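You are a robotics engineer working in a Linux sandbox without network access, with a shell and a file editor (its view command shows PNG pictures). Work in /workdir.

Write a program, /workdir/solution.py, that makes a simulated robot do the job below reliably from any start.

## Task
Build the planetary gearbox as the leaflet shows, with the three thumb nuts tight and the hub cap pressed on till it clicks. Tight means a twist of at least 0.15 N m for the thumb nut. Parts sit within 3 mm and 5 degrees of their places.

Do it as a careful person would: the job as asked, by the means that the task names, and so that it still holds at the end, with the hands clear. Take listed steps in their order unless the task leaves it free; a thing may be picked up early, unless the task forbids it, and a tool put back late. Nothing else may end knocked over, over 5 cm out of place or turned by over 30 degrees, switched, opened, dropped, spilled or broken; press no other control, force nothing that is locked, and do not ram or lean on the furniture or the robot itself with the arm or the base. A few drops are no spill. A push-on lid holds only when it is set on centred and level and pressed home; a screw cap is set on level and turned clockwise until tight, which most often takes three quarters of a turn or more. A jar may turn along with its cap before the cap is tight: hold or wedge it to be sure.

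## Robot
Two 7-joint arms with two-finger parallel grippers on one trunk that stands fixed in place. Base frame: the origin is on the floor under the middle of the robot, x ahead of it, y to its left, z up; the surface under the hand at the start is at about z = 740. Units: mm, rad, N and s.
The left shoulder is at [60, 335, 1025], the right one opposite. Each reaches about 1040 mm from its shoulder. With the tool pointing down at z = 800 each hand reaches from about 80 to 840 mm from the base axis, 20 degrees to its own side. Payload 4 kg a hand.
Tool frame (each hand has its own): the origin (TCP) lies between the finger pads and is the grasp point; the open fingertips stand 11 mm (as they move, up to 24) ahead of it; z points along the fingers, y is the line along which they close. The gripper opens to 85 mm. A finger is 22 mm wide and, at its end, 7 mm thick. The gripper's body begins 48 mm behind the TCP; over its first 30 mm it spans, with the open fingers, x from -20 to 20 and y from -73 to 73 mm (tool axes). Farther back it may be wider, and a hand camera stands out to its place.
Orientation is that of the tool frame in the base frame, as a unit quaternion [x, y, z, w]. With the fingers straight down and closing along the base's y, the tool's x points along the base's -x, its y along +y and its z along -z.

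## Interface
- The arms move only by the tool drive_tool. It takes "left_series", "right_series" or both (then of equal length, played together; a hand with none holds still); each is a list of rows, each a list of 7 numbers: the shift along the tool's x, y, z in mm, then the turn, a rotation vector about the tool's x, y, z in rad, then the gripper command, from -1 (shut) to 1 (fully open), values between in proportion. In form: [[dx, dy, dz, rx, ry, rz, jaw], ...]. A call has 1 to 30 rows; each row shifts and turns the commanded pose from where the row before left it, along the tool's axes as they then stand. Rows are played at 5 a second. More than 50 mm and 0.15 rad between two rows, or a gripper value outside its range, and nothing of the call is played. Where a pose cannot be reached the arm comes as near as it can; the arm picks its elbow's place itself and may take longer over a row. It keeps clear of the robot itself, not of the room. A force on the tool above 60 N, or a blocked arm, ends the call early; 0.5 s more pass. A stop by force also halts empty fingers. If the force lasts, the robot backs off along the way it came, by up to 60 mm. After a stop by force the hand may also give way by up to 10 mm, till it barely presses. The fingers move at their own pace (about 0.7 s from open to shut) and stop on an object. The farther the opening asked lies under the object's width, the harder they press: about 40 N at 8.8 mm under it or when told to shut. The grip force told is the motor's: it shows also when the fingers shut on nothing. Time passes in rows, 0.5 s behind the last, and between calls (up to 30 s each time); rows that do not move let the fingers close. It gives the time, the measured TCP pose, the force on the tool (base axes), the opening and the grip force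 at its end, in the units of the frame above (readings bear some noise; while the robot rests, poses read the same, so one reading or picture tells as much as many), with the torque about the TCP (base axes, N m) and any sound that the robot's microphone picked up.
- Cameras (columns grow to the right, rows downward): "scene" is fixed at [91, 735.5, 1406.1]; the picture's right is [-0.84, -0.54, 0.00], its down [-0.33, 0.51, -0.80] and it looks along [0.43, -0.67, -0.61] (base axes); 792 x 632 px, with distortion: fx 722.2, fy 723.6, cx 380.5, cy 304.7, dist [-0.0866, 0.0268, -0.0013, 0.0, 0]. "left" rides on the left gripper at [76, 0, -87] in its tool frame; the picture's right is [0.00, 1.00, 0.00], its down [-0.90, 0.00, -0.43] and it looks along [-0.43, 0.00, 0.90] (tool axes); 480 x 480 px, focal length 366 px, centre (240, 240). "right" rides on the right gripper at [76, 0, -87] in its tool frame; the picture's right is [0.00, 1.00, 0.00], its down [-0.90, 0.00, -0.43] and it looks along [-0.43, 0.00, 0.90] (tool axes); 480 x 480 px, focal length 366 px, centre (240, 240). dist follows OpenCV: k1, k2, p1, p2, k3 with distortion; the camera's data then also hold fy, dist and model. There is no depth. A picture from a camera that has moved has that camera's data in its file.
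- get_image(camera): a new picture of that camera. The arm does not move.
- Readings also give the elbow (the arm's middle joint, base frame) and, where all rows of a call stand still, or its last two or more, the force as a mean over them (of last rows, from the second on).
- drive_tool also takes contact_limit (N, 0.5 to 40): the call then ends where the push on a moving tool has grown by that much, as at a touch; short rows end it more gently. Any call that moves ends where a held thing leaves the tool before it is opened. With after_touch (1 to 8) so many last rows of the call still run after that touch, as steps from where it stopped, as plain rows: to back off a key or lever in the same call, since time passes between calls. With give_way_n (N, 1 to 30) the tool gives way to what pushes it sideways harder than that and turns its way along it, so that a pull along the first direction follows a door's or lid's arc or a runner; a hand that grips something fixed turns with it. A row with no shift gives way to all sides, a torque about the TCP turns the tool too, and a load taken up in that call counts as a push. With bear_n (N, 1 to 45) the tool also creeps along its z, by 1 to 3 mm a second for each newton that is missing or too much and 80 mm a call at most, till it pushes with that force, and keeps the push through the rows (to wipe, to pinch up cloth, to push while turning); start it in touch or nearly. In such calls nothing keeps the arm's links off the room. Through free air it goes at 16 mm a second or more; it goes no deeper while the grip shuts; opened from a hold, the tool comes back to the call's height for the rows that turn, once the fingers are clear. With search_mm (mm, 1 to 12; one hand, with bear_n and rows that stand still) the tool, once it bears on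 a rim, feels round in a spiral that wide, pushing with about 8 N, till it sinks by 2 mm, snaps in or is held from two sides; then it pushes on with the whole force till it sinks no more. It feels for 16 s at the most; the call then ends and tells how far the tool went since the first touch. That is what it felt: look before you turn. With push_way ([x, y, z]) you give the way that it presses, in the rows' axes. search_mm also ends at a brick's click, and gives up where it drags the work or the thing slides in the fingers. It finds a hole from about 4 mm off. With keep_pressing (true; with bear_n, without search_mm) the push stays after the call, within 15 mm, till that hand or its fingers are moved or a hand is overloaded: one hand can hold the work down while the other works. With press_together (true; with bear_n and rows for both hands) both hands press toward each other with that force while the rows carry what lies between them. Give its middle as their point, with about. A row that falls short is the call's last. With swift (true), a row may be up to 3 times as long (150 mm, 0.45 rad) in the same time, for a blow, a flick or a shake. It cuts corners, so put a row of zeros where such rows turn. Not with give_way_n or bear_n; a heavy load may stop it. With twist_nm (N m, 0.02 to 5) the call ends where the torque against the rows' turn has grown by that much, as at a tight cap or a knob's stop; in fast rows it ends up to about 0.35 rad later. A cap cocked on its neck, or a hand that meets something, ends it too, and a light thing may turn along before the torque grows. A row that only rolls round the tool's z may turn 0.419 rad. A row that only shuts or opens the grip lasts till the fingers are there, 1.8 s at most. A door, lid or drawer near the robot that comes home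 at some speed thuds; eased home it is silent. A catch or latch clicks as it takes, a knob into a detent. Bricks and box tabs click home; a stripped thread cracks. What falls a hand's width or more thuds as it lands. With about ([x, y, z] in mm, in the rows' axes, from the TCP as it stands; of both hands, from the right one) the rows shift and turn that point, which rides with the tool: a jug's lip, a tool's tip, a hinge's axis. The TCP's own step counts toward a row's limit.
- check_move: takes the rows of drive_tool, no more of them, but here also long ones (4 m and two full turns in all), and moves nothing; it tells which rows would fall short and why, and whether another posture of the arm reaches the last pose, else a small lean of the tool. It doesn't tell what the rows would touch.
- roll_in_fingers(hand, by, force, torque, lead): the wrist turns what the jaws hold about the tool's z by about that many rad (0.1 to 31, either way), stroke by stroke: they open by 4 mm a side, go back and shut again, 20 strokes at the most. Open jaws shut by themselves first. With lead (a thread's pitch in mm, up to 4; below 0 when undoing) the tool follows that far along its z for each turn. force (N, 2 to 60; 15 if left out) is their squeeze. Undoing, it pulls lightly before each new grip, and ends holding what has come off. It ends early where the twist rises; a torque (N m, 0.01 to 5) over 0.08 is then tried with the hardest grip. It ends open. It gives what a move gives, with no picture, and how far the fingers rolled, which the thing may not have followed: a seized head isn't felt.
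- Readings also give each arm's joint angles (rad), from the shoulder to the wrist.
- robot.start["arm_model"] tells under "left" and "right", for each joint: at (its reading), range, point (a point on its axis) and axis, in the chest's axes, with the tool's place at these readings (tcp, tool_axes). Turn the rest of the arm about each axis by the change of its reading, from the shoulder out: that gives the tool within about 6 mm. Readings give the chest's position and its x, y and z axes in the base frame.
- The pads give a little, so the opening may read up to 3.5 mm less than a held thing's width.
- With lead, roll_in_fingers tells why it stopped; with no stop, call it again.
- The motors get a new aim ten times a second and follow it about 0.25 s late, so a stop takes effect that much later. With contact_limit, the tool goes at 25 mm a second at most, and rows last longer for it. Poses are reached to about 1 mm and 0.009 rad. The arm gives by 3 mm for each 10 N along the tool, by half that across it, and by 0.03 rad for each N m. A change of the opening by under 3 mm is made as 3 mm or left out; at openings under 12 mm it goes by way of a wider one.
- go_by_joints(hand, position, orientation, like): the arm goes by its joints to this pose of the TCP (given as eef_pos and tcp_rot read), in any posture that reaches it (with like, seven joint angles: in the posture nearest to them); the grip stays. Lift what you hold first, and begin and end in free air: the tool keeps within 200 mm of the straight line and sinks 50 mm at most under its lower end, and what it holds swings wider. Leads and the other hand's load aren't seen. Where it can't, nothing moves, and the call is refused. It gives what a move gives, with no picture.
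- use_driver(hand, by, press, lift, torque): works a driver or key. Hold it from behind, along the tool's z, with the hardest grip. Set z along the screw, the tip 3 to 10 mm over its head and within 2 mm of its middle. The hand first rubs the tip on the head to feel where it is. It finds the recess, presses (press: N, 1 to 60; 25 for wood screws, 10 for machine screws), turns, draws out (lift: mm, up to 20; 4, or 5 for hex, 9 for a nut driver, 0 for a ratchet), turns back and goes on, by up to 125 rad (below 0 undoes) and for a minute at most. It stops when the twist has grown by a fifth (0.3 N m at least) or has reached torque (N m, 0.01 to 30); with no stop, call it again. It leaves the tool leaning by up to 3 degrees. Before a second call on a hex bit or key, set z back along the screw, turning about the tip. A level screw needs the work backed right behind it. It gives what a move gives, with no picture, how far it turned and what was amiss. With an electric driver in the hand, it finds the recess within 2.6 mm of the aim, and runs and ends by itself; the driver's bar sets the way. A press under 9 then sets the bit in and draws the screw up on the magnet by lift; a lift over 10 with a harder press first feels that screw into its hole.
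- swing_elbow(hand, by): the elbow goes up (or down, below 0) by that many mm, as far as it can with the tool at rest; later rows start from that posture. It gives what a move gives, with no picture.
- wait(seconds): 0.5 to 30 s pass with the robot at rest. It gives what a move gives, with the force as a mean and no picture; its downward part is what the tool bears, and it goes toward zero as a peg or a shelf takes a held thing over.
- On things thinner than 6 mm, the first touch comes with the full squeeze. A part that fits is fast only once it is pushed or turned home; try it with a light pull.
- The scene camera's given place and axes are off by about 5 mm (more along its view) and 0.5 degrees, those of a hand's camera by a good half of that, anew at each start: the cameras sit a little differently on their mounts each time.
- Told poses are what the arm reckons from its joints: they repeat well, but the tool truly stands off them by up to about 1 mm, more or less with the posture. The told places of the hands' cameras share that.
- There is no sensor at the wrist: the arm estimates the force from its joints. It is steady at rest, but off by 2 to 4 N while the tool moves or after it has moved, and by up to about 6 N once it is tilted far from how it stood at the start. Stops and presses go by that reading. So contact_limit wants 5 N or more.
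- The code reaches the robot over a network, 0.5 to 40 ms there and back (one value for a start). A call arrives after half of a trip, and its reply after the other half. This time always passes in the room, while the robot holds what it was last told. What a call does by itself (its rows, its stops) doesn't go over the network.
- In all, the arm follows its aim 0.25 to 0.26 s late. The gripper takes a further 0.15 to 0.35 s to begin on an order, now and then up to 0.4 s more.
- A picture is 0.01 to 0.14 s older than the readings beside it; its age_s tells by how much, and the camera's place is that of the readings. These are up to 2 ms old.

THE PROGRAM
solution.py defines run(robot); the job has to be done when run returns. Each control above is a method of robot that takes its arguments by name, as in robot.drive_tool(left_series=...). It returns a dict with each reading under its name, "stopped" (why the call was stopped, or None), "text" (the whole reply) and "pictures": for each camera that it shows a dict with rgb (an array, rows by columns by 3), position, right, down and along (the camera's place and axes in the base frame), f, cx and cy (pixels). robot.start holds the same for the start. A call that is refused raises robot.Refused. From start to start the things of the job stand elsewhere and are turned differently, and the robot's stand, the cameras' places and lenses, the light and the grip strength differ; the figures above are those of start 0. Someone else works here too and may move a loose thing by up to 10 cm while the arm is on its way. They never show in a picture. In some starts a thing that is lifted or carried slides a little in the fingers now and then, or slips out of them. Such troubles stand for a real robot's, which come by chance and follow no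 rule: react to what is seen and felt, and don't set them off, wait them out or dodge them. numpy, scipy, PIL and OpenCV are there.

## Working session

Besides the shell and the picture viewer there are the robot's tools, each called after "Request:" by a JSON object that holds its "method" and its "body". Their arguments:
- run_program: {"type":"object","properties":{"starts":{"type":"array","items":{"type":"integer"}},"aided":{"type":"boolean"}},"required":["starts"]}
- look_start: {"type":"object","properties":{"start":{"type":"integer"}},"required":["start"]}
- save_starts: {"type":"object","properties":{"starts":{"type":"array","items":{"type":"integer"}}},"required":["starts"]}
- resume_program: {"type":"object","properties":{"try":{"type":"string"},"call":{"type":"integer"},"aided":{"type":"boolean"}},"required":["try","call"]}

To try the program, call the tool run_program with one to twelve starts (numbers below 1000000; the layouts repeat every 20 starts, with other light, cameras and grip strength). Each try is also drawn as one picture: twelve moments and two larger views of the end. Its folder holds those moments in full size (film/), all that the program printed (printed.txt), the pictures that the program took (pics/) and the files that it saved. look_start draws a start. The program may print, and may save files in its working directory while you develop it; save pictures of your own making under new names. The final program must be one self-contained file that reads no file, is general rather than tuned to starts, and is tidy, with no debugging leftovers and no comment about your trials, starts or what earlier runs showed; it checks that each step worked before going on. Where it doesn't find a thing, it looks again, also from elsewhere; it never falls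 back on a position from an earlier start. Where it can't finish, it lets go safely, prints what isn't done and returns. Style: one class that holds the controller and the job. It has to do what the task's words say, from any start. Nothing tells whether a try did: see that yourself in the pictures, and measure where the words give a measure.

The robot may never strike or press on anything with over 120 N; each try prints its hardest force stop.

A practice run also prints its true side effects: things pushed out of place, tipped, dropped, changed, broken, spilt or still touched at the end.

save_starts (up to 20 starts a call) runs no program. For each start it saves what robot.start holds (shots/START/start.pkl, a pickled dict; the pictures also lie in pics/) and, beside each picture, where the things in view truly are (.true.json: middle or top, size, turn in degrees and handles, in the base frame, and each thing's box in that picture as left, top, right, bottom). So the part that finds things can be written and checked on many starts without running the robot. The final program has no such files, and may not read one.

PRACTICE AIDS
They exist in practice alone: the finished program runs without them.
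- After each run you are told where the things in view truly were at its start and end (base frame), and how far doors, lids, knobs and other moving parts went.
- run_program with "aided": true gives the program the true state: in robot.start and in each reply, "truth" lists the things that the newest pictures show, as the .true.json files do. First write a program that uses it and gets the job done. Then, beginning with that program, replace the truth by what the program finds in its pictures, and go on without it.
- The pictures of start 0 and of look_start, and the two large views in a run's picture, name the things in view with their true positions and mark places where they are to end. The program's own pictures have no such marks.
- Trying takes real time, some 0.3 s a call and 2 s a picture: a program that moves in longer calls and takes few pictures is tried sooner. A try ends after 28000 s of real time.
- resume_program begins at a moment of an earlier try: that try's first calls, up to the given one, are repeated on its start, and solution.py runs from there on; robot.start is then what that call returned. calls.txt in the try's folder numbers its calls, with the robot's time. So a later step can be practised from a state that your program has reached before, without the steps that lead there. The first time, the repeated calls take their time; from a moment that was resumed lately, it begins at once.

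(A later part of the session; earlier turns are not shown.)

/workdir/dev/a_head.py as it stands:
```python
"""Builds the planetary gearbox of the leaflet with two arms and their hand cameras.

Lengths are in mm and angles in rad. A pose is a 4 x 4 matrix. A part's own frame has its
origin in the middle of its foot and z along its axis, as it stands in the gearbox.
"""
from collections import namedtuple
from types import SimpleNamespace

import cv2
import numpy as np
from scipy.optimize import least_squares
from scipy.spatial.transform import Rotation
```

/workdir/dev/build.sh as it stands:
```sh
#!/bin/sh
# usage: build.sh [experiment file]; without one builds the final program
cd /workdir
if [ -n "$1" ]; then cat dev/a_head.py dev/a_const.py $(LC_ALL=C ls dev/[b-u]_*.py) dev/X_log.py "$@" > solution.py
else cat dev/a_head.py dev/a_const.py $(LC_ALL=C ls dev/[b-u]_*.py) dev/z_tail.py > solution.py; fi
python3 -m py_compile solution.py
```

```bash
cd /workdir && cat dev/c_fit.py dev/d_move.py
```

```text
    # ------------------------------------------------------------------ fitting shapes to pictures

    def make_view(self, hand, picture, tool, width):
        """A picture with the hand's state, its colour slopes and its hues."""
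        rgb = cv2.GaussianBlur(picture["rgb"].astype(np.float32), (0, 0), 0.7)
        mixed = rgb @ np.float32([[1 / 3, 0.8, 0.4], [1 / 3, -0.8, 0.4], [1 / 3, 0, -0.8]])
        level = cv2.GaussianBlur(mixed[..., 0], (0, 0), 3)[..., None] + 40
        slopes = [cv2.Scharr(mixed, cv2.CV_32F, *way) / (32 * level) for way in ((1, 0), (0, 1))]
        logs = np.log(rgb + 6)
        return SimpleNamespace(
            hand=hand, tool=tool, width=width, focal=picture["f"], slopes=slopes, light=mixed[..., 0],
            centre=np.array([picture["cx"], picture["cy"]]) - 0.5, hue=logs[..., :2] - logs[..., 1:])

    def camera(self, view):
        return view.tool @ self.mount[view.hand]

    def project(self, view, points):
        camera = self.camera(view)
        local = (points - camera[:3, 3]) @ camera[:3, :3]
        return view.centre + view.focal * local[..., :2] / np.maximum(local[..., 2:], 1.0)

    def ray(self, view, pixel):
        """The camera's place and the unit direction through a pixel."""
        camera = self.camera(view)
        way = camera[:3, :3] @ np.r_[(pixel - view.centre) / view.focal, 1]
        return camera[:3, 3], way / np.linalg.norm(way)

    def on_level(self, view, pixel, z):
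        eye, way = self.ray(view, pixel)
        return eye + way * (z - eye[2]) / way[2]

    @staticmethod
    def tip(width):
        """How far the fingertips stand ahead of the TCP at this opening."""
        return float(np.interp(width, *FINGER_REACH))

    def finger_boxes(self, width):
        """Low and high corners of boxes round the finger on the tool's +y side."""
        tip, half = self.tip(width), width / 2
        return [((-11, half, tip - 38), (11, half + 7, tip)),
                ((-9, half + 7, tip - 38), (9, half + 13, tip - 7)),
                ((-19, max(half - 6, 0), -80), (19, max(half + 30, 45), tip - 36))]

    def behind_fingers(self, view, points, margin):
        to_tool = np.linalg.inv(view.tool)
        eye = self.mount[view.hand][:3, 3]
        way = self.carry(to_tool, points) - eye + 1e-9
        hidden = np.zeros(len(points), bool)
        for low, high in self.finger_boxes(view.width):
            for side in ((1, 1, 1), (1, -1, 1)):
                a = ((np.array(low) - margin) * side - eye) / way
                b = ((np.array(high) + margin) * side - eye) / way
                hidden |= np.minimum(a, b).max(1) < np.minimum(np.maximum(a, b).min(1), 1)
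        return hidden

    @staticmethod
    def behind_solids(model, points, eye):
        """Which points a shape hides from the eye, all in the shape's frame."""
        way = eye - points
        way = way / np.linalg.norm(way, axis=1, keepdims=True) + 1e-9
        hidden = np.zeros(len(points), bool)
        flat = (way[:, :2] ** 2).sum(1)
        for solid, outer, inner in model.tables:
            offset = points[:, :2] - (solid.x, solid.y)
            nearest = -(offset * way[:, :2]).sum(1) / flat
            half = np.sqrt(np.maximum(nearest ** 2 - ((offset ** 2).sum(1) - outer.max() ** 2) / flat, 0))
            levels = (np.array([[solid.foot + 0.1], [solid.top - 0.1]]) - points[:, 2]) / way[:, 2]
            first = np.maximum(np.maximum(levels.min(0), nearest - half), 0.4)
            last = np.minimum(levels.max(0), nearest + half)
            k = np.flatnonzero((last > first) & ~hidden)
            at = first[k, None] + (last - first)[k, None] * np.linspace(0, 1, 7)
            x, y = offset[k, :1] + way[k, :1] * at, offset[k, 1:] + way[k, 1:2] * at
            radius, degree = np.hypot(x, y), (np.degrees(np.arctan2(y, x)) + 180.5).astype(int)
            hidden[k] = ((radius < outer[degree] - 0.12) & (radius > inner[degree] + 0.12)).any(1)
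        return hidden

    def visible_edges(self, model, pose, view, others):
        """Edge points and directions, in the shape's frame, that this view should show."""
        eye = self.camera(view)[:3, 3]
        own_eye = self.carry(np.linalg.inv(pose), eye)
        points, ways = [model.points], [model.ways]
        for solid, outer, _ in model.tables:
            to_eye = own_eye[:2] - (solid.x, solid.y)
            radius = np.percentile(outer, 85)
            if "s" in solid.edges and np.linalg.norm(to_eye) > 1.5 * radius:
                z = np.arange(solid.foot + 0.5, solid.top, model.shape.gap)
                for side in (-1, 1):
                    angle = np.arctan2(to_eye[1], to_eye[0]) + side * np.arccos(radius / np.linalg.norm(to_eye))
                    foot = (solid.x + radius * np.cos(angle), solid.y + radius * np.sin(angle), 0)
                    points.append(foot + np.outer(z, UP))
                    ways.append(np.tile(UP, (len(z), 1)))
        points, ways = np.vstack(points), np.vstack(ways)
        world = self.carry(pose, points)
        pixels = self.project(view, world)
        seen = ((pixels > 4) & (pixels < 2 * view.centre - 4)).all(1)
        seen &= ~self.behind_solids(model, points, own_eye) & ~self.behind_fingers(view, world, 0.5)
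        for name, at in others:
            back = np.linalg.inv(at)
            seen &= ~self.behind_solids(self.models[name], self.carry(back, world), self.carry(back, eye))
        return points[seen], ways[seen]

    def match_edges(self, view, points, ways, reach):
        """For each edge point the way across the edge in the picture, how many pixels that way
        the picture's edge lies, and how well that is supported (0 to 1)."""
        pixels = self.project(view, points)
        along = self.project(view, points + 0.1 * ways) - pixels
        along /= np.linalg.norm(along, axis=1, keepdims=True) + 1e-9
        across = along[:, ::-1] * (1, -1)
        step = 0.5 if reach < 3 else 1.0
        offsets = np.arange(-round(2 * reach / step) - 1, round(2 * reach / step) + 2) * step
        grid = (pixels[:, None] + across[:, None] * offsets[:, None]).astype(np.float32)
        dx, dy = (cv2.remap(slope, grid, None, cv2.INTER_CUBIC) for slope in view.slopes)
        nx, ny = across[:, None, :1].astype(np.float32), across[:, None, 1:].astype(np.float32)
        slope = np.sqrt(((dx * nx + dy * ny) ** 2).sum(2))
        askew = np.sqrt(((dy * nx - dx * ny) ** 2).sum(2))[:, 1:-1]
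        before, peak, after = slope[:, :-2], slope[:, 1:-1], slope[:, 2:]
        found = offsets[1:-1] + step * 0.5 * (after - before) / np.maximum(2 * peak - before - after, 1e-6)
        strength = np.maximum(peak - askew, 0) * ((peak >= before) & (peak > after))
        support = strength / (strength + FAINT_EDGE) * np.exp(-0.5 * (found / reach) ** 2)
        best = np.arange(len(pixels)), support.argmax(1)
        return pixels, across, np.where(support[best] > 0, found[best], 0), support[best]

    def fit(self, name, pose, views, slack, reaches=(5, 3, 2, 1.5, 1, 1), others=(), frame=None):
        """Moves a shape till its edges lie on those of the pictures.

        slack is how far the given pose may be off: three shifts and three turns, in the axes of
        frame. Returns the pose, the mean support of its edges and the number of edge points.
        """
        model, start = self.models[name], pose
        axes = np.eye(3) if frame is None else frame[:3, :3]
        stiffness = np.diag(1 / np.square(slack))
        support = np.zeros(0)
        for turn, reach in enumerate(tuple(reaches) + (1,)):
            if turn % 2 == 0:
                edges = [(view, *self.visible_edges(model, pose, view, others)) for view in views]
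            middle = self.carry(pose, model.middle)
            rows, misses, supports = [], [], []
            for view, points, ways in edges:
                if len(points):
                    world, camera = self.carry(pose, points), self.camera(view)
                    pixels, across, miss, weight = self.match_edges(view, world, ways @ pose[:3, :3].T, reach)
                    lean = ((pixels - view.centre) * across).sum(1) / view.focal
                    depth = (world - camera[:3, 3]) @ camera[:3, 2]
                    pull = np.c_[across, -lean] @ camera[:3, :3].T * (view.focal / depth)[:, None]
                    rows.append(np.c_[pull @ axes, np.cross(world - middle, pull) @ axes])
                    misses.append(miss)
                    supports.append(weight)
            if not rows:
                return Fit(start, 0.0, 0)
            rows, misses, support = np.vstack(rows), np.concatenate(misses), np.concatenate(supports)
            if turn == len(reaches):
                break
            gone = np.r_[(middle - self.carry(start, model.middle)) @ axes, self.rotvec(pose @ np.linalg.inv(start)) @ axes]
            weighted = rows.T * support / (reach + 1) ** 2
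            change = np.linalg.solve(weighted @ rows + stiffness, weighted @ misses - stiffness @ gone)
            pose = self.pose(middle + axes @ change[:3], axes @ change[3:]) @ self.pose(-middle) @ pose
        return Fit(pose, float(support.mean()), len(support))

    # ------------------------------------------------------------------ moving

    def tool(self, hand):
        return self.pose(self.reading[hand + "_eef_pos"], Rotation.from_quat(self.reading[hand + "_tcp_rot"]).as_matrix())

    def width(self, hand):
        return self.reading[hand + "_width"]

    def upright(self, hand, position, turn=0.0):
        """The tool pointing down, turned by so much from the middle of the wrist's range."""
        return self.pose(position) @ self.spin(SIDE[hand] * np.pi / 2 + turn) @ DOWN

    def wrist_turn(self, hand, tool):
        """The tool's rotation vector from the middle of the wrist's range."""
        return self.rotvec(tool @ self.upright(hand, (0, 0, 0)).T)

    @staticmethod
    def reach_left(hand, tool):
        """How much farther the arm could stretch at this pose."""
        wrist = tool[:3, 3] - WRIST_BEHIND_TCP * tool[:3, 2]
        return ARM_LENGTH - np.linalg.norm(wrist - np.array(SHOULDER) * (1, SIDE[hand], 1))

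    def path(self, hand, start, goal, step):
        """Poses on the straight way to the goal, turning through the middle of the wrist's range."""
        turns = np.array([self.wrist_turn(hand, start), self.wrist_turn(hand, goal)])
        shift = goal[:3, 3] - start[:3, 3]
        count = max(1, int(np.ceil(max(np.linalg.norm(shift) / step, np.linalg.norm(turns[1] - turns[0]) / 0.145))))
        middle = self.upright(hand, (0, 0, 0))
        return [self.pose(start[:3, 3] + shift * s, turns[0] + (turns[1] - turns[0]) * s) @ middle
                for s in np.arange(1, count + 1) / count]

    def rows(self, hand, poses):
        jaw = float(np.clip(self.opening[hand] / 42.5 - 1, -1, 1))
        steps = [np.linalg.inv(a) @ b for a, b in zip([self.aim[hand]] + poses, poses)]
        return [[*map(float, s[:3, 3]), *map(float, self.rotvec(s)), jaw] for s in steps]

    def move(self, hand, *goals, step=45.0, opening=None, rest=0, **options):
        """Drives through the goals in straight lines. Returns why it stopped early, or None."""
        if opening is not None:
            self.opening[hand] = opening
        poses = [self.aim[hand]]
        for goal in goals:
            poses += self.path(hand, poses[-1], goal, step)
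        poses = poses[1:] + [poses[-1]] * rest
        for first in range(0, len(poses), 30):
            part = poses[first:first + 30]
            self.reading = self.robot.drive_tool(**{hand + "_series": self.rows(hand, part)}, **options)
            stopped, there = self.reading["stopped"], self.tool(hand)
            way = part[-1][:3, 3] - self.aim[hand][:3, 3]
            off = np.linalg.norm(there[:3, 3] - part[-1][:3, 3]) + 100 * np.linalg.norm(self.rotvec(there @ part[-1].T))
            if stopped and "contact_limit" in options and len(goals) == 1:
                short = np.clip((part[-1] - there)[:3, 3] @ way / (way @ way + 1e-9), 0, 1)
                self.aim[hand] = self.pose(-short * way) @ part[-1]
            elif stopped or off > 6:
                self.aim[hand] = there
                stopped = stopped or "the pose was not reached"
            else:
                self.aim[hand] = part[-1]
            if stopped:
                return stopped
        return None

    def travel(self, hand, goal, height, **options):
        """Goes to the goal by way of a safe height of the TCP."""
        here = self.aim[hand]
        over = [self.pose((0, 0, max(height - p[2, 3], 0))) @ p for p in (here, goal)]
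        ways = [p for p, q in zip(over, (here, goal)) if p[2, 3] - q[2, 3] > 1]
        return self.move(hand, *ways, goal, **options)

    def park(self, hand):
        spot = self.upright(hand, (400, SIDE[hand] * 390, 1000))
        if np.linalg.norm(self.aim[hand][:3, 3] - spot[:3, 3]) > 10:
            self.travel(hand, spot, 880, opening=85)

    def look(self, hand):
        picture = self.robot.get_image(camera=hand)["pictures"][hand]
        axes = Rotation.from_matrix(np.array([picture["right"], picture["down"], picture["along"]]).T).as_matrix()
        tool = self.pose(self.reading[hand + "_eef_pos"], axes @ self.nominal_mount[:3, :3].T)
        return self.make_view(hand, picture, tool, self.width(hand))

    def look_at(self, hand, place, offset, turn=0.0):
        """Takes a picture with the place at this offset from the TCP, in the tool's axes."""
        self.travel(hand, self.upright(hand, place, turn) @ self.pose(-np.array(offset)), self.safe_height(), opening=85, rest=1)
        return self.look(hand)

    def safe_height(self):
        return 850.0
```

```bash
cd /workdir && cat dev/e_survey.py dev/X_log.py dev/E3.py dev/vis.py tmp/t4.py
```

```text
    # ------------------------------------------------------------------ finding things

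    def mask(self, view, colour):
        """The pixels of one of the parts' colours, judged against the colour of the wood."""
        red, yellow = np.moveaxis(view.hue - self.wood[view.hand], 2, 0)
        found = {"orange": (red > 0.36) & (red > 0.65 * yellow),
                 "yellow": yellow - np.maximum(red, 0) > 0.36,
                 "teal": (red < -0.45) & (yellow > red + 0.3),
                 "blue": (yellow < -0.42) & (yellow <= red + 0.3)}
        coloured = np.any(list(found.values()), axis=0)
        found["grey"] = (red + yellow < -0.2) & ~coloured
        found["wood"] = ~(coloured | found["grey"])
        return found[colour].astype(np.uint8)

    def finger_mask(self, view, margin=2.0):
        mask = np.zeros(view.light.shape, np.uint8)
        for low, high in self.finger_boxes(view.width):
            corners = np.array(np.meshgrid(*zip(np.array(low) - margin, np.array(high) + margin))).reshape(3, -1).T
            for side in ((1, 1, 1), (1, -1, 1)):
                pixels = self.project(view, self.carry(view.tool, corners * side))
                cv2.fillConvexPoly(mask, cv2.convexHull(pixels.round().astype(np.int32)), 1)
        return mask

    def blobs(self, view, colour, level=BOARD_TOP + 7):
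        """Patches of a colour: their place, area in mm², outline and looks."""
        hidden = self.finger_mask(view)
        mask = cv2.morphologyEx(self.mask(view, colour) & (1 - hidden), cv2.MORPH_CLOSE, np.ones((3, 3), np.uint8))
        mask = cv2.morphologyEx(mask, cv2.MORPH_OPEN, np.ones((3, 3), np.uint8))
        wood = self.mask(view, "wood")
        cv2.rectangle(hidden, (0, 0), hidden.shape[::-1], 1, 3)
        found = []
        for outline in cv2.findContours(mask, cv2.RETR_EXTERNAL, cv2.CHAIN_APPROX_SIMPLE)[0]:
            filled = cv2.drawContours(np.zeros_like(mask), [outline], -1, 1, -1)
            moments = cv2.moments(filled, True)
            if moments["m00"] < 12:
                continue
            pixel = np.array([moments["m10"], moments["m01"]]) / moments["m00"]
            place, camera = self.on_level(view, pixel, level), self.camera(view)
            around = cv2.dilate(filled, np.ones((11, 11), np.uint8)) > filled
            light = view.light[filled > 0] / np.median(view.light[around])
            found.append(SimpleNamespace(
                colour=colour, place=place, pixel=pixel, filled=filled,
                area=moments["m00"] * ((place - camera[:3, 3]) @ camera[:3, 2] / view.focal) ** 2,
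                whole=not hidden[around].any(), on_wood=wood[around].mean(),
                bright=np.percentile(light, 80), dark=(light < 0.55).mean()))
        return found

    def top_view(self, views, colour):
        """A map of the table: the share of the views of each cell that show this colour there."""
        cells = np.dstack(np.meshgrid(*map(np.arange, MAP_SIZE), indexing="ij")) * MAP_CELL + MAP_CORNER
        points = np.dstack([cells, np.full(MAP_SIZE, TABLE + 7)])
        shown, seen = np.zeros(MAP_SIZE), np.zeros(MAP_SIZE)
        for view in views:
            grid = self.project(view, points).astype(np.float32)
            clear = 1 - self.finger_mask(view, 5)
            seen += cv2.remap(clear, grid, None, cv2.INTER_NEAREST)
            shown += cv2.remap(self.mask(view, colour) & clear, grid, None, cv2.INTER_NEAREST)
        return (shown / np.maximum(seen, 1)).astype(np.float32), seen > 0

    def survey(self, hand, x=490.0):
        """Pictures of this hand's half of the table from above."""
        self.park(OTHER[hand])
        views = []
        for y in (400, 210, 20):
            self.travel(hand, self.upright(hand, (x, SIDE[hand] * y, 1065)), 900, opening=85, rest=1)
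            views.append(self.look(hand))
        if hand not in self.wood:
            hues = np.vstack([v.hue[(v.light > 50) & (v.hue.sum(2) > 0.15)] for v in views])
            self.wood[hand] = np.median(hues, axis=0)
        return views

    def note_sightings(self, views):
        """Lists the patches that may be parts, each from the view that shows it best."""
        found = []
        for view in views:
            for colour in ("grey", "yellow", "orange", "teal", "blue"):
                for blob in self.blobs(view, colour):
                    on_plate = self.plate is not None and np.linalg.norm(blob.place[:2] - self.plate[:2, 3]) < 110
                    if blob.on_wood > 0.4 or on_plate:
                        slant = np.linalg.norm(blob.place[:2] - self.camera(view)[:2, 3])
                        found.append((slant + 1000 * (not blob.whole), len(found), blob))
        kept = []
        for _, _, blob in sorted(found):
            if all(other.colour != blob.colour or np.linalg.norm(other.place - blob.place) > 5 + 0.55 * other.area ** 0.5
                   for other in kept):
                blob.filled, blob.not_a = None, set()
                kept.append(blob)
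        return kept

    def find_plate(self, views):
        """The plate's rough pose: a grey square with wood all round it."""
        grey, _ = self.top_view(views, "grey")
        radius = np.hypot(*np.mgrid[-62:63, -62:63]) * MAP_CELL
        inside, outside = radius < 76, (radius > 110) & (radius < 124)
        score = cv2.filter2D(grey, -1, inside / inside.sum() - 1.5 * outside / outside.sum())
        middle = np.array(np.unravel_index(score.argmax(), MAP_SIZE)) * MAP_CELL + MAP_CORNER
        view = min(views, key=lambda v: np.linalg.norm(self.project(v, np.r_[middle, TABLE]) - v.centre + (0, 70)))
        fits = [self.fit("plate", self.pose((*middle, TABLE), (0, 0, angle)), [view], (9, 9, 3, 0.005, 0.005, 0.15),
                         (9, 6, 4, 3, 2, 1.5, 1, 1)) for angle in np.radians(np.arange(0, 90, 10))]
        return max(fits, key=lambda f: f.support)

    def find_board(self, side, views):
        """A parts board, first by the pattern of its pegs and then by its edges."""
        spots = np.array([b.place[:2] for b in self.sightings if b.area < 3000])
        pegs = np.array(FIXTURES[side], float)
        guesses = []
        for angle in np.radians(np.arange(0, 360, 2.5)):
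            turned = pegs @ self.spin(angle)[:2, :2].T
            middles = (spots[:, None] - turned).reshape(-1, 2)
            gaps = np.linalg.norm((middles[:, None] + turned)[:, :, None] - spots, axis=3).min(2)
            votes = np.exp(-0.5 * (gaps / 6) ** 2).sum(1)
            guesses.append((-votes.max(), angle, *middles[votes.argmax()]))
        fits = [self.fit("board", self.pose((x, y, TABLE), (0, 0, angle)), views, (6, 6, 0.1, 1e-4, 1e-4, 0.04),
                         (5, 4, 3, 2, 2, 1.5)) for _, angle, x, y in sorted(guesses)[:6]]
        return max(fits, key=lambda f: f.support)

    def plate_in(self, view, guess):
        """The plate's pose in one close view, trying each way that its pins may point."""
        guess = self.fit("plate", guess, [view], (7, 7, 6, 0.008, 0.008, 0.05), (12, 9, 6, 4, 3, 2)).pose
        fits = [self.fit("plate", guess @ self.spin(k * np.pi / 2), [view], (3, 3, 3, 0.01, 0.01, 0.02), (2, 1.5, 1, 1, 1))
                for k in range(4)]
        return max(fits, key=lambda f: f.support)

    def solve_mount(self, hand, views, fits):
        """Works out how the camera sits on its hand, and where the plate is, from its views."""
        marks = np.array([(*p, 8) for p in SCREWS] + [(*p, 30) for p in PINS])
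        seen = [self.project(view, self.carry(fit.pose, marks)) for view, fit in zip(views, fits)]
        first = self.pose((*fits[0].pose[:2, 3], TABLE), (0, 0, self.yaw(fits[0].pose)))

        def unpack(x):
            self.mount[hand] = self.nominal_mount @ self.pose(x[:3], x[3:6] / 100)
            return first @ self.pose(x[6:9], x[9:] / 100)

        def misses(x):
            points = self.carry(unpack(x), marks)
            pixels = np.concatenate([(self.project(view, points) - target).ravel() for view, target in zip(views, seen)])
            return np.r_[pixels / 0.5, x / (3, 3, 3, 0.5, 0.5, 0.5, 50, 50, 0.2, 0.15, 0.15, 50)]

        result = least_squares(misses, np.zeros(12))
        return unpack(result.x), 0.5 * np.sqrt(np.mean(result.fun[:-12] ** 2))

    def calibrate(self, hand):
        self.park(OTHER[hand])
        middle, side = self.plate[:3, 3], SIDE[hand]
        views, fits = [], []
        for turn, offset in ((-1.2, (-30, 0, 180)), (-1.2, (5, 0, 95)), (0, (5, 0, 95)), (1.4, (5, 0, 95))):
            view = self.look_at(hand, middle, offset, side * turn)
            fit = self.plate_in(view, fits[-1].pose if fits else self.plate)
            if fit.support > 0.4:
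                views.append(view)
                fits.append(fit)
        if len(views) < 3:
            raise Unfinished("the plate could not be measured")
        self.plate, error = self.solve_mount(hand, views, fits)
        self.plate_seen_by[hand] = self.plate
        return error

    def outline_of(self, name, pose, view, shape, corner=(0, 0)):
        """The pixels that a part covers, in a window of that shape with that corner."""
        mask = np.zeros(shape, np.uint8)
        for hull in self.models[name].hulls:
            pixels = self.project(view, self.carry(pose, hull)) - corner
            cv2.fillConvexPoly(mask, cv2.convexHull((pixels * 8).astype(np.int32)), 1, cv2.LINE_8, 3)
        return mask

    def meet(self, views, pixels):
        """The point nearest to the rays through one pixel of each view."""
        rays = [self.ray(view, pixel) for view, pixel in zip(views, pixels)]
        across = [np.eye(3) - np.outer(way, way) for _, way in rays]
        return np.linalg.solve(sum(across), sum(a @ eye for a, (eye, _) in zip(across, rays)))

    def attitudes(self, name):
        """Rotations that cover the ways in which a part may lie, the level ones first."""
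        tilts = [0] if name in TWO_FACED else [0, 180]
        if name not in ("ring", "spider"):
            tilts += range(18, 91 if name in TWO_FACED else 163, 18)
        return [self.pose(turn=np.radians(tilt) * np.array([np.cos(a), np.sin(a), 0]))
                for tilt in tilts
                for a in np.linspace(0, 2 * np.pi, max(1, round(18 * np.sin(np.radians(tilt)))), endpoint=False)]

    def recognise(self, name, views, blobs):
        """The pose of a part from its patch in two or more views, however it lies."""
        model = self.models[name]
        middle = self.meet(views, [blob.pixel for blob in blobs])
        windows = []
        for view, blob in zip(views, blobs):
            x, y, w, h = cv2.boundingRect(blob.filled)
            windows.append((view, np.pad(blob.filled[y:y + h, x:x + w], 25), np.array([x - 25, y - 25])))

        def overlap(pose):
            masks = [(self.outline_of(name, pose, view, patch.shape, corner), patch) for view, patch, corner in windows]
            return sum((a & b).sum() for a, b in masks) / sum((a | b).sum() for a, b in masks)

        def centred(attitude):
            pose = self.pose(middle) @ attitude @ self.pose(-model.middle)
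            moments = [(cv2.moments(self.outline_of(name, pose, view, patch.shape, corner), True), corner)
                       for view, patch, corner in windows]
            pixels = [np.array([m["m10"], m["m01"]]) / max(m["m00"], 1) + corner for m, corner in moments]
            return self.pose(middle - self.meet(views, pixels)) @ pose

        def merit(fit):
            return (fit.support - 0.2) * fit.count ** 0.5 * (0.5 + overlap(fit.pose))

        fold = model.shape.fold
        phases = [self.spin(a) for a in np.linspace(0, 2 * np.pi / max(fold, 1), {0: 1, 3: 12, 6: 6}.get(fold, 3), endpoint=False)]
        poses = [centred(attitude) for attitude in self.attitudes(name)] if name != "spider" else [centred(np.eye(4))]
        poses = poses[:2] + sorted(poses[2:], key=overlap, reverse=True)[:6 if fold else 16]
        slack = (4, 4, 4, 0.2, 0.2, 0.2)
        fits = [self.fit(name, pose @ phase, views, slack, (4, 3, 2, 1.5)) for pose in poses for phase in phases]
        fits = [self.fit(name, fit.pose, views, slack, (2, 1.5, 1, 1, 1, 1)) for fit in sorted(fits, key=merit)[-5:]]
        best = max(fits, key=merit)
        if name in TWO_FACED and best.pose[2, 2] < 0:
            best = best._replace(pose=best.pose @ self.pose((0, 0, model.height), (0, np.pi, 0)))
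        return best, overlap(best.pose)


import pickle, time
np.set_printoptions(suppress=True, linewidth=200, precision=2)


class Dev(GearboxBuilder):
    log = []
    tag = ''

    def make_view(self, hand, picture, tool, width):
        v = super().make_view(hand, picture, tool, width)
        self.log.append(dict(hand=hand, rgb=cv2.imencode('.png', picture['rgb'])[1], f=picture['f'], cx=picture['cx'], cy=picture['cy'], tool=tool, width=width, tag=self.tag, t=self.reading['t']))
        return v

    def save(self):
        pickle.dump(dict(log=self.log, mount=self.mount, wood=self.wood, plate=self.plate, boards=self.boards), open('log.pkl', 'wb'))

def run(robot):
    g = Dev(robot)
    try:
        g.tag = 'survey'
        V = g.survey('right') + g.survey('left')
        f = g.find_plate(V); g.plate = f.pose
        g.sightings = g.note_sightings(V)
        B = [g.find_board(s, V) for s in SIDE]; g.boards = [b.pose for b in B]
        print('plate', f.pose[:2, 3], round(f.support, 2), 'boards', [(b.pose[:2, 3].round(), round(b.support, 2)) for b in B])
        for h in SIDE:
            g.tag = 'calib'
            e = g.calibrate(h); print(h, round(e, 2), g.plate[:3, 3])
            S = [b for b in g.note_sightings(V) if (b.place[1] > g.plate[1, 3] - 80) == (h == 'left') and np.linalg.norm(b.place[:2] - g.plate[:2, 3]) > 90 and 90 < b.area and b.whole]
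            S.sort(key=lambda b: -b.place[1] * SIDE[h]); nb = 0; el = 0
            for b in S:
                if b.colour == 'grey' and b.dark > .3 and 300 < b.area < 600:
                    nb += 1
                    if nb > 1: continue
                g.tag = ('part', b.colour, b.place, b.area)
                k = 1.5 if b.area > 2500 else 1
                g.look_at(h, b.place, (55, -30, 88 * k)); g.look_at(h, b.place, (0, 35, 88 * k))
                el = max(el, abs(g.reading[h + '_elbow'][1]))
            print('elbow', el)
    finally:
        g.save()
import sys,pickle,numpy as np,cv2,glob
np.set_printoptions(suppress=True,linewidth=200,precision=2)
import os; os.chdir('/workdir')
src=''.join(open(f).read() for f in ['dev/a_head.py','dev/a_const.py']+sorted(glob.glob('dev/[b-y]_*.py')))
open('tmp/built.py','w').write(src); sys.path.insert(0,'/workdir/tmp')
from built import *
import built
G=GearboxBuilder
def blank():
    g=G.__new__(G); g.models={n:G.model(s) for n,s in SHAPES.items()}
    g.nominal=G.pose(CAMERA_PLACE,Rotation.from_matrix(CAMERA_AXES).as_matrix()); g.mount={h:g.nominal.copy() for h in ('left','right')}; g.wood={}
    return g
def view(g,p):
    R=Rotation.from_matrix(np.array([p['right'],p['down'],p['along']]).T).as_matrix()@g.nominal[:3,:3].T
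    v=g.make_view(p['hand'],p,G.pose(p['tcp'][0],R),p['width']); v.rgb=p['rgb']; v.tag=p['tag']; return v
def load(g,run): return [view(g,p) for p in pickle.load(open(f'runs/{run}/log.pkl','rb'))]
def draw(g,v,items,size=400,half=None,others=(),dots=True):
    n,P=items[0]; m=g.models[n]; c=g.project(v,g.carry(P,m.middle))
    if half is None:
        half=np.abs(g.project(v,g.carry(P,np.vstack(m.hulls)))-c).max()*1.25
    s=size/2/half; A=np.array([[s,0,size/2-s*c[0]],[0,s,size/2-s*c[1]]])
    im=cv2.warpAffine(v.rgb,A,(size,size),flags=cv2.INTER_CUBIC)
    for n,P in items if dots else []:
        pts,w=g.visible_edges(g.models[n],P,v,others)
        for q in g.project(v,g.carry(P,pts)):
            q=A@[q[0],q[1],1]; cv2.circle(im,(int(round(q[0]*8)),int(round(q[1]*8))),6,(255,0,255),-1,cv2.LINE_AA,3)
    return im
def label(im,t):
    cv2.putText(im,t,(2,12),0,.42,(0,0,0),3); cv2.putText(im,t,(2,12),0,.42,(255,255,255),1); return im
def show(ims,cols,out='tmp/a.png'):
    ims=list(ims)
    while len(ims)%cols: ims.append(ims[0]*0)
    cv2.imwrite(out,np.vstack([np.hstack(ims[i:i+cols]) for i in range(0,len(ims),cols)])[:,:,::-1])
def refine(g,name,data,slack=(3,3,3,.05,.05,.1),fix=(),iters=4,reach=1.2):
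    """data: list of (views,pose). prints dr,dz per rim (joint least squares)."""
    m=g.models[name]; sh=m.shape
    rims=[Rim(z,o,s.x,s.y) for s in sh.solids for o in (s.outer,s.inner) for z,k in ((s.foot,'f'),(s.top,'t')) if o and k in s.edges]+list(sh.rims)
    keys=[]; ids=[]
    for r in rims:
        k=(round(r.z,2),round(float(np.linalg.norm(g.polygon(r.outline),axis=1).max()),2))
        if k not in keys: keys.append(k)
        ids+=[keys.index(k)]*len(g.along_outline(r.outline,sh.gap)[0])
    ids=np.array(ids); K=len(keys); base=m.points.copy(); nrm=np.c_[m.ways[:,1],-m.ways[:,0],0*m.ways[:,0]]; x=np.zeros(2*K)
    vis=[]
    for views,P in data:
        vv=[]
        for v in views:
            pts,_=g.visible_edges(m,P,v,()); S=set(map(tuple,pts)); vv.append(np.array([tuple(p) in S for p in base]))
        vis.append(vv)
    poses=[P for _,P in data]
    for it in range(iters):
        H=np.eye(2*K)/1.0**2; b=-x/1.0**2; sup=np.zeros(K); cnt=np.zeros(K); sol=[]
        for k,c in fix: H[2*k+c,2*k+c]+=1e6
        pts=base+nrm*x[2*ids,None]+np.outer(x[2*ids+1],UP)
        for (views,_),P,vv in zip(data,poses,vis):
            A=[];B=[];e=[];w=[]
            for v,s in zip(views,vv):
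                if not s.any(): continue
                W=g.carry(P,pts[s]); cam=g.camera(v); px,ac,miss,wt=g.match_edges(v,W,m.ways[s]@P[:3,:3].T,reach)
                pull=np.c_[ac,-((px-v.centre)*ac).sum(1)/v.focal]@cam[:3,:3].T*(v.focal/((W-cam[:3,3])@cam[:3,2]))[:,None]
                A.append(np.c_[pull,np.cross(W-P[:3,3],pull)]); Bi=np.zeros((len(W),2*K)); i=np.arange(len(W))
                Bi[i,2*ids[s]]=(pull*(nrm[s]@P[:3,:3].T)).sum(1); Bi[i,2*ids[s]+1]=pull@P[:3,2]; B.append(Bi); e.append(miss); w.append(wt)
                np.add.at(sup,ids[s],wt); np.add.at(cnt,ids[s],1)
            A,B,e,w=np.vstack(A),np.vstack(B),np.concatenate(e),np.concatenate(w)
            Hi=np.linalg.inv(A.T*w@A+np.diag(1/np.square(slack))); AB=A.T*w@B
            H+=B.T*w@B-AB.T@Hi@AB; b+=B.T*w@e-AB.T@Hi@(A.T*w@e); sol.append((Hi,A.T*w@e,AB))
        dx=np.linalg.solve(H,b); x+=dx
        for i,(Hi,ae,AB) in enumerate(sol):
            c=Hi@(ae-AB@dx); o=poses[i][:3,3]; poses[i]=g.pose(o+c[:3],c[3:])@g.pose(-o)@poses[i]
    print(name)
    for k,key in enumerate(keys): print(f'  {k}: z {key[0]} -> {key[0]+x[2*k+1]:.2f}   r {key[1]} -> {key[1]+x[2*k]:.2f}   support {sup[k]/max(cnt[k],1):.2f} n {int(cnt[k])}')
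    return poses
def load2(run):
    d=pickle.load(open(f'runs/{run}/log.pkl','rb')); g=blank(); g.mount=d['mount']; g.wood=d['wood']; g.plate=d['plate']; g.boards=d['boards']; g.built=[]; g.d=d
    class Lazy:
        tags=[p['tag'] for p in d['log']]
        def __len__(s): return len(d['log'])
        def __getitem__(s,i):
            if isinstance(i,slice): return [s[k] for k in range(*i.indices(len(s)))]
            p=dict(d['log'][i]); p['rgb']=cv2.imdecode(p['rgb'],1); v=g.make_view(p['hand'],p,p['tool'],p['width']); v.rgb=p['rgb']; v.tag=p['tag']; v.t=p['t']; return v
    return g,Lazy()
__import__('sys').path.insert(0,'/workdir/dev')
from vis import *
import time
for run in ('007_start8','007_start1','007_start3','007_start13'):
    g=blank(); V=load(g,run); S=[V[i] for i in (0,1,2,7,8,9)]; g.plate=None
    for h in SIDE: g.wood[h]=np.median(np.vstack([v.hue[(v.light > 50) & (v.hue.sum(2) > 0.15)] for v in S if v.hand==h]),axis=0)
    t=time.time(); f=g.find_plate(S); g.plate=f.pose; g.sightings=g.note_sightings(S); B=[g.find_board(s,S) for s in SIDE]
    print(run,f.pose[:3,3],round(f.support,2),[(b.pose[:2,3],round(np.degrees(g.yaw(b.pose)),1),round(b.support,2)) for b in B],len(g.sightings),round(time.time()-t,1))
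    for h,vs in (('left',V[2:7]),('right',V[9:14])):
        fits=[g.plate_in(v,g.plate) for v in vs]; P,e=g.solve_mount(h,vs,fits); D=np.linalg.inv(g.nominal)@g.mount[h]
        print('  ',h,[round(f.support,2) for f in fits],P[:3,3],round(np.degrees(g.yaw(P)),2),round(e,2),D[:3,3],np.degrees(g.rotvec(D)))
```

```bash
cd /workdir && sed -i "s/g.mount={h:g.nominal.copy() for h in ('left','right')}; g.wood={}/g.mount={h:g.nominal.copy() for h in ('left','right')}; g.wood={}; g.nominal_mount=g.nominal/" dev/vis.py && time python3 tmp/t4.py
```

```text
007_start8 [533.28  34.28 744.63] 0.61 [(array([463.65, 301.28]), np.float64(0.2), 0.54), (array([ 457.58, -227.56]), np.float64(0.3), 0.53)] 45 1.2
   left [0.72, 0.71, 0.73, 0.7, 0.67] [531.27  32.66 740.02] -108.0 0.16 [ 0.83 -1.82  2.96] [ 0.37 -0.41  0.19]
   right [0.68, 0.66, 0.66, 0.66, 0.62] [531.59  32.16 739.99] -107.95 0.15 [-1.33  0.76 -1.91] [-0.15  0.    0.04]
007_start1 [606.19  94.81 742.53] 0.58 [(array([555.24, 349.28]), np.float64(-0.3), 0.52), (array([ 560.18, -177.79]), np.float64(0.1), 0.56)] 54 1.4
   left [0.72, 0.69, 0.72, 0.7, 0.67] [607.28  94.03 739.99] -86.15 0.13 [-1.9   3.38 -0.33] [-0.1   0.38 -0.05]
   right [0.68, 0.66, 0.67, 0.67, 0.64] [608.19  93.83 740.01] -86.02 0.14 [-0.32  1.43  3.02] [ 0.17 -0.12  0.12]
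007_start3 [647.37 -19.87 739.68] 0.6 [(array([540.38, 243.95]), np.float64(-1.3), 0.72), (array([ 574.4 , -270.68]), np.float64(-0.1), 0.66)] 47 1.2
   left [0.7, 0.69, 0.71, 0.68, 0.69] [647.25 -23.24 740.  ] -82.95 0.1 [ 0.3  -1.49  0.33] [-0.02 -0.22 -0.13]
   right [0.7, 0.67, 0.67, 0.67, 0.64] [646.96 -23.56 740.  ] -82.96 0.12 [-3.86 -0.77 -0.44] [-0.09  0.02  0.12]
007_start13 [439.91  45.98 739.35] 0.58 [(array([404.08, 299.05]), np.float64(0.2), 0.66), (array([ 426.43, -201.38]), np.float64(0.6), 0.69)] 52 1.3
   left [0.71, 0.69, 0.7, 0.68, 0.66] [436.21  44.83 740.  ] -82.86 0.17 [0.11 3.14 1.42] [-0.34  0.08  0.1 ]
   right [0.69, 0.68, 0.69, 0.69, 0.65] [435.77  44.34 739.99] -82.86 0.16 [-1.78 -1.42 -2.48] [ 0.4  -0.   -0.11]
real	0m9.308s
user	0m9.160s
sys	0m0.348s
```

View /workdir/start0/pics/000_scene.png

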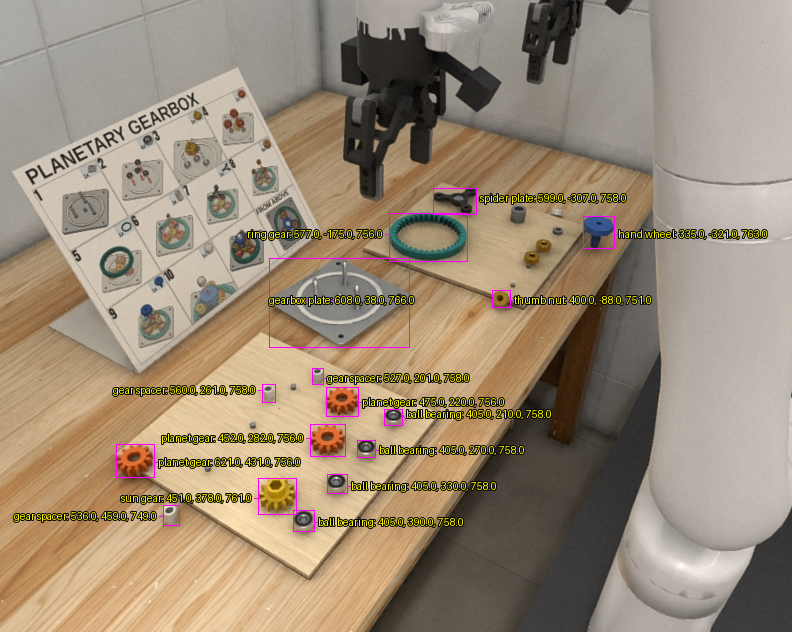

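```bash
cd /workdir && sh dev/build.sh dev/E3.py && wc -l solution.py
```

```text
688 solution.py
```

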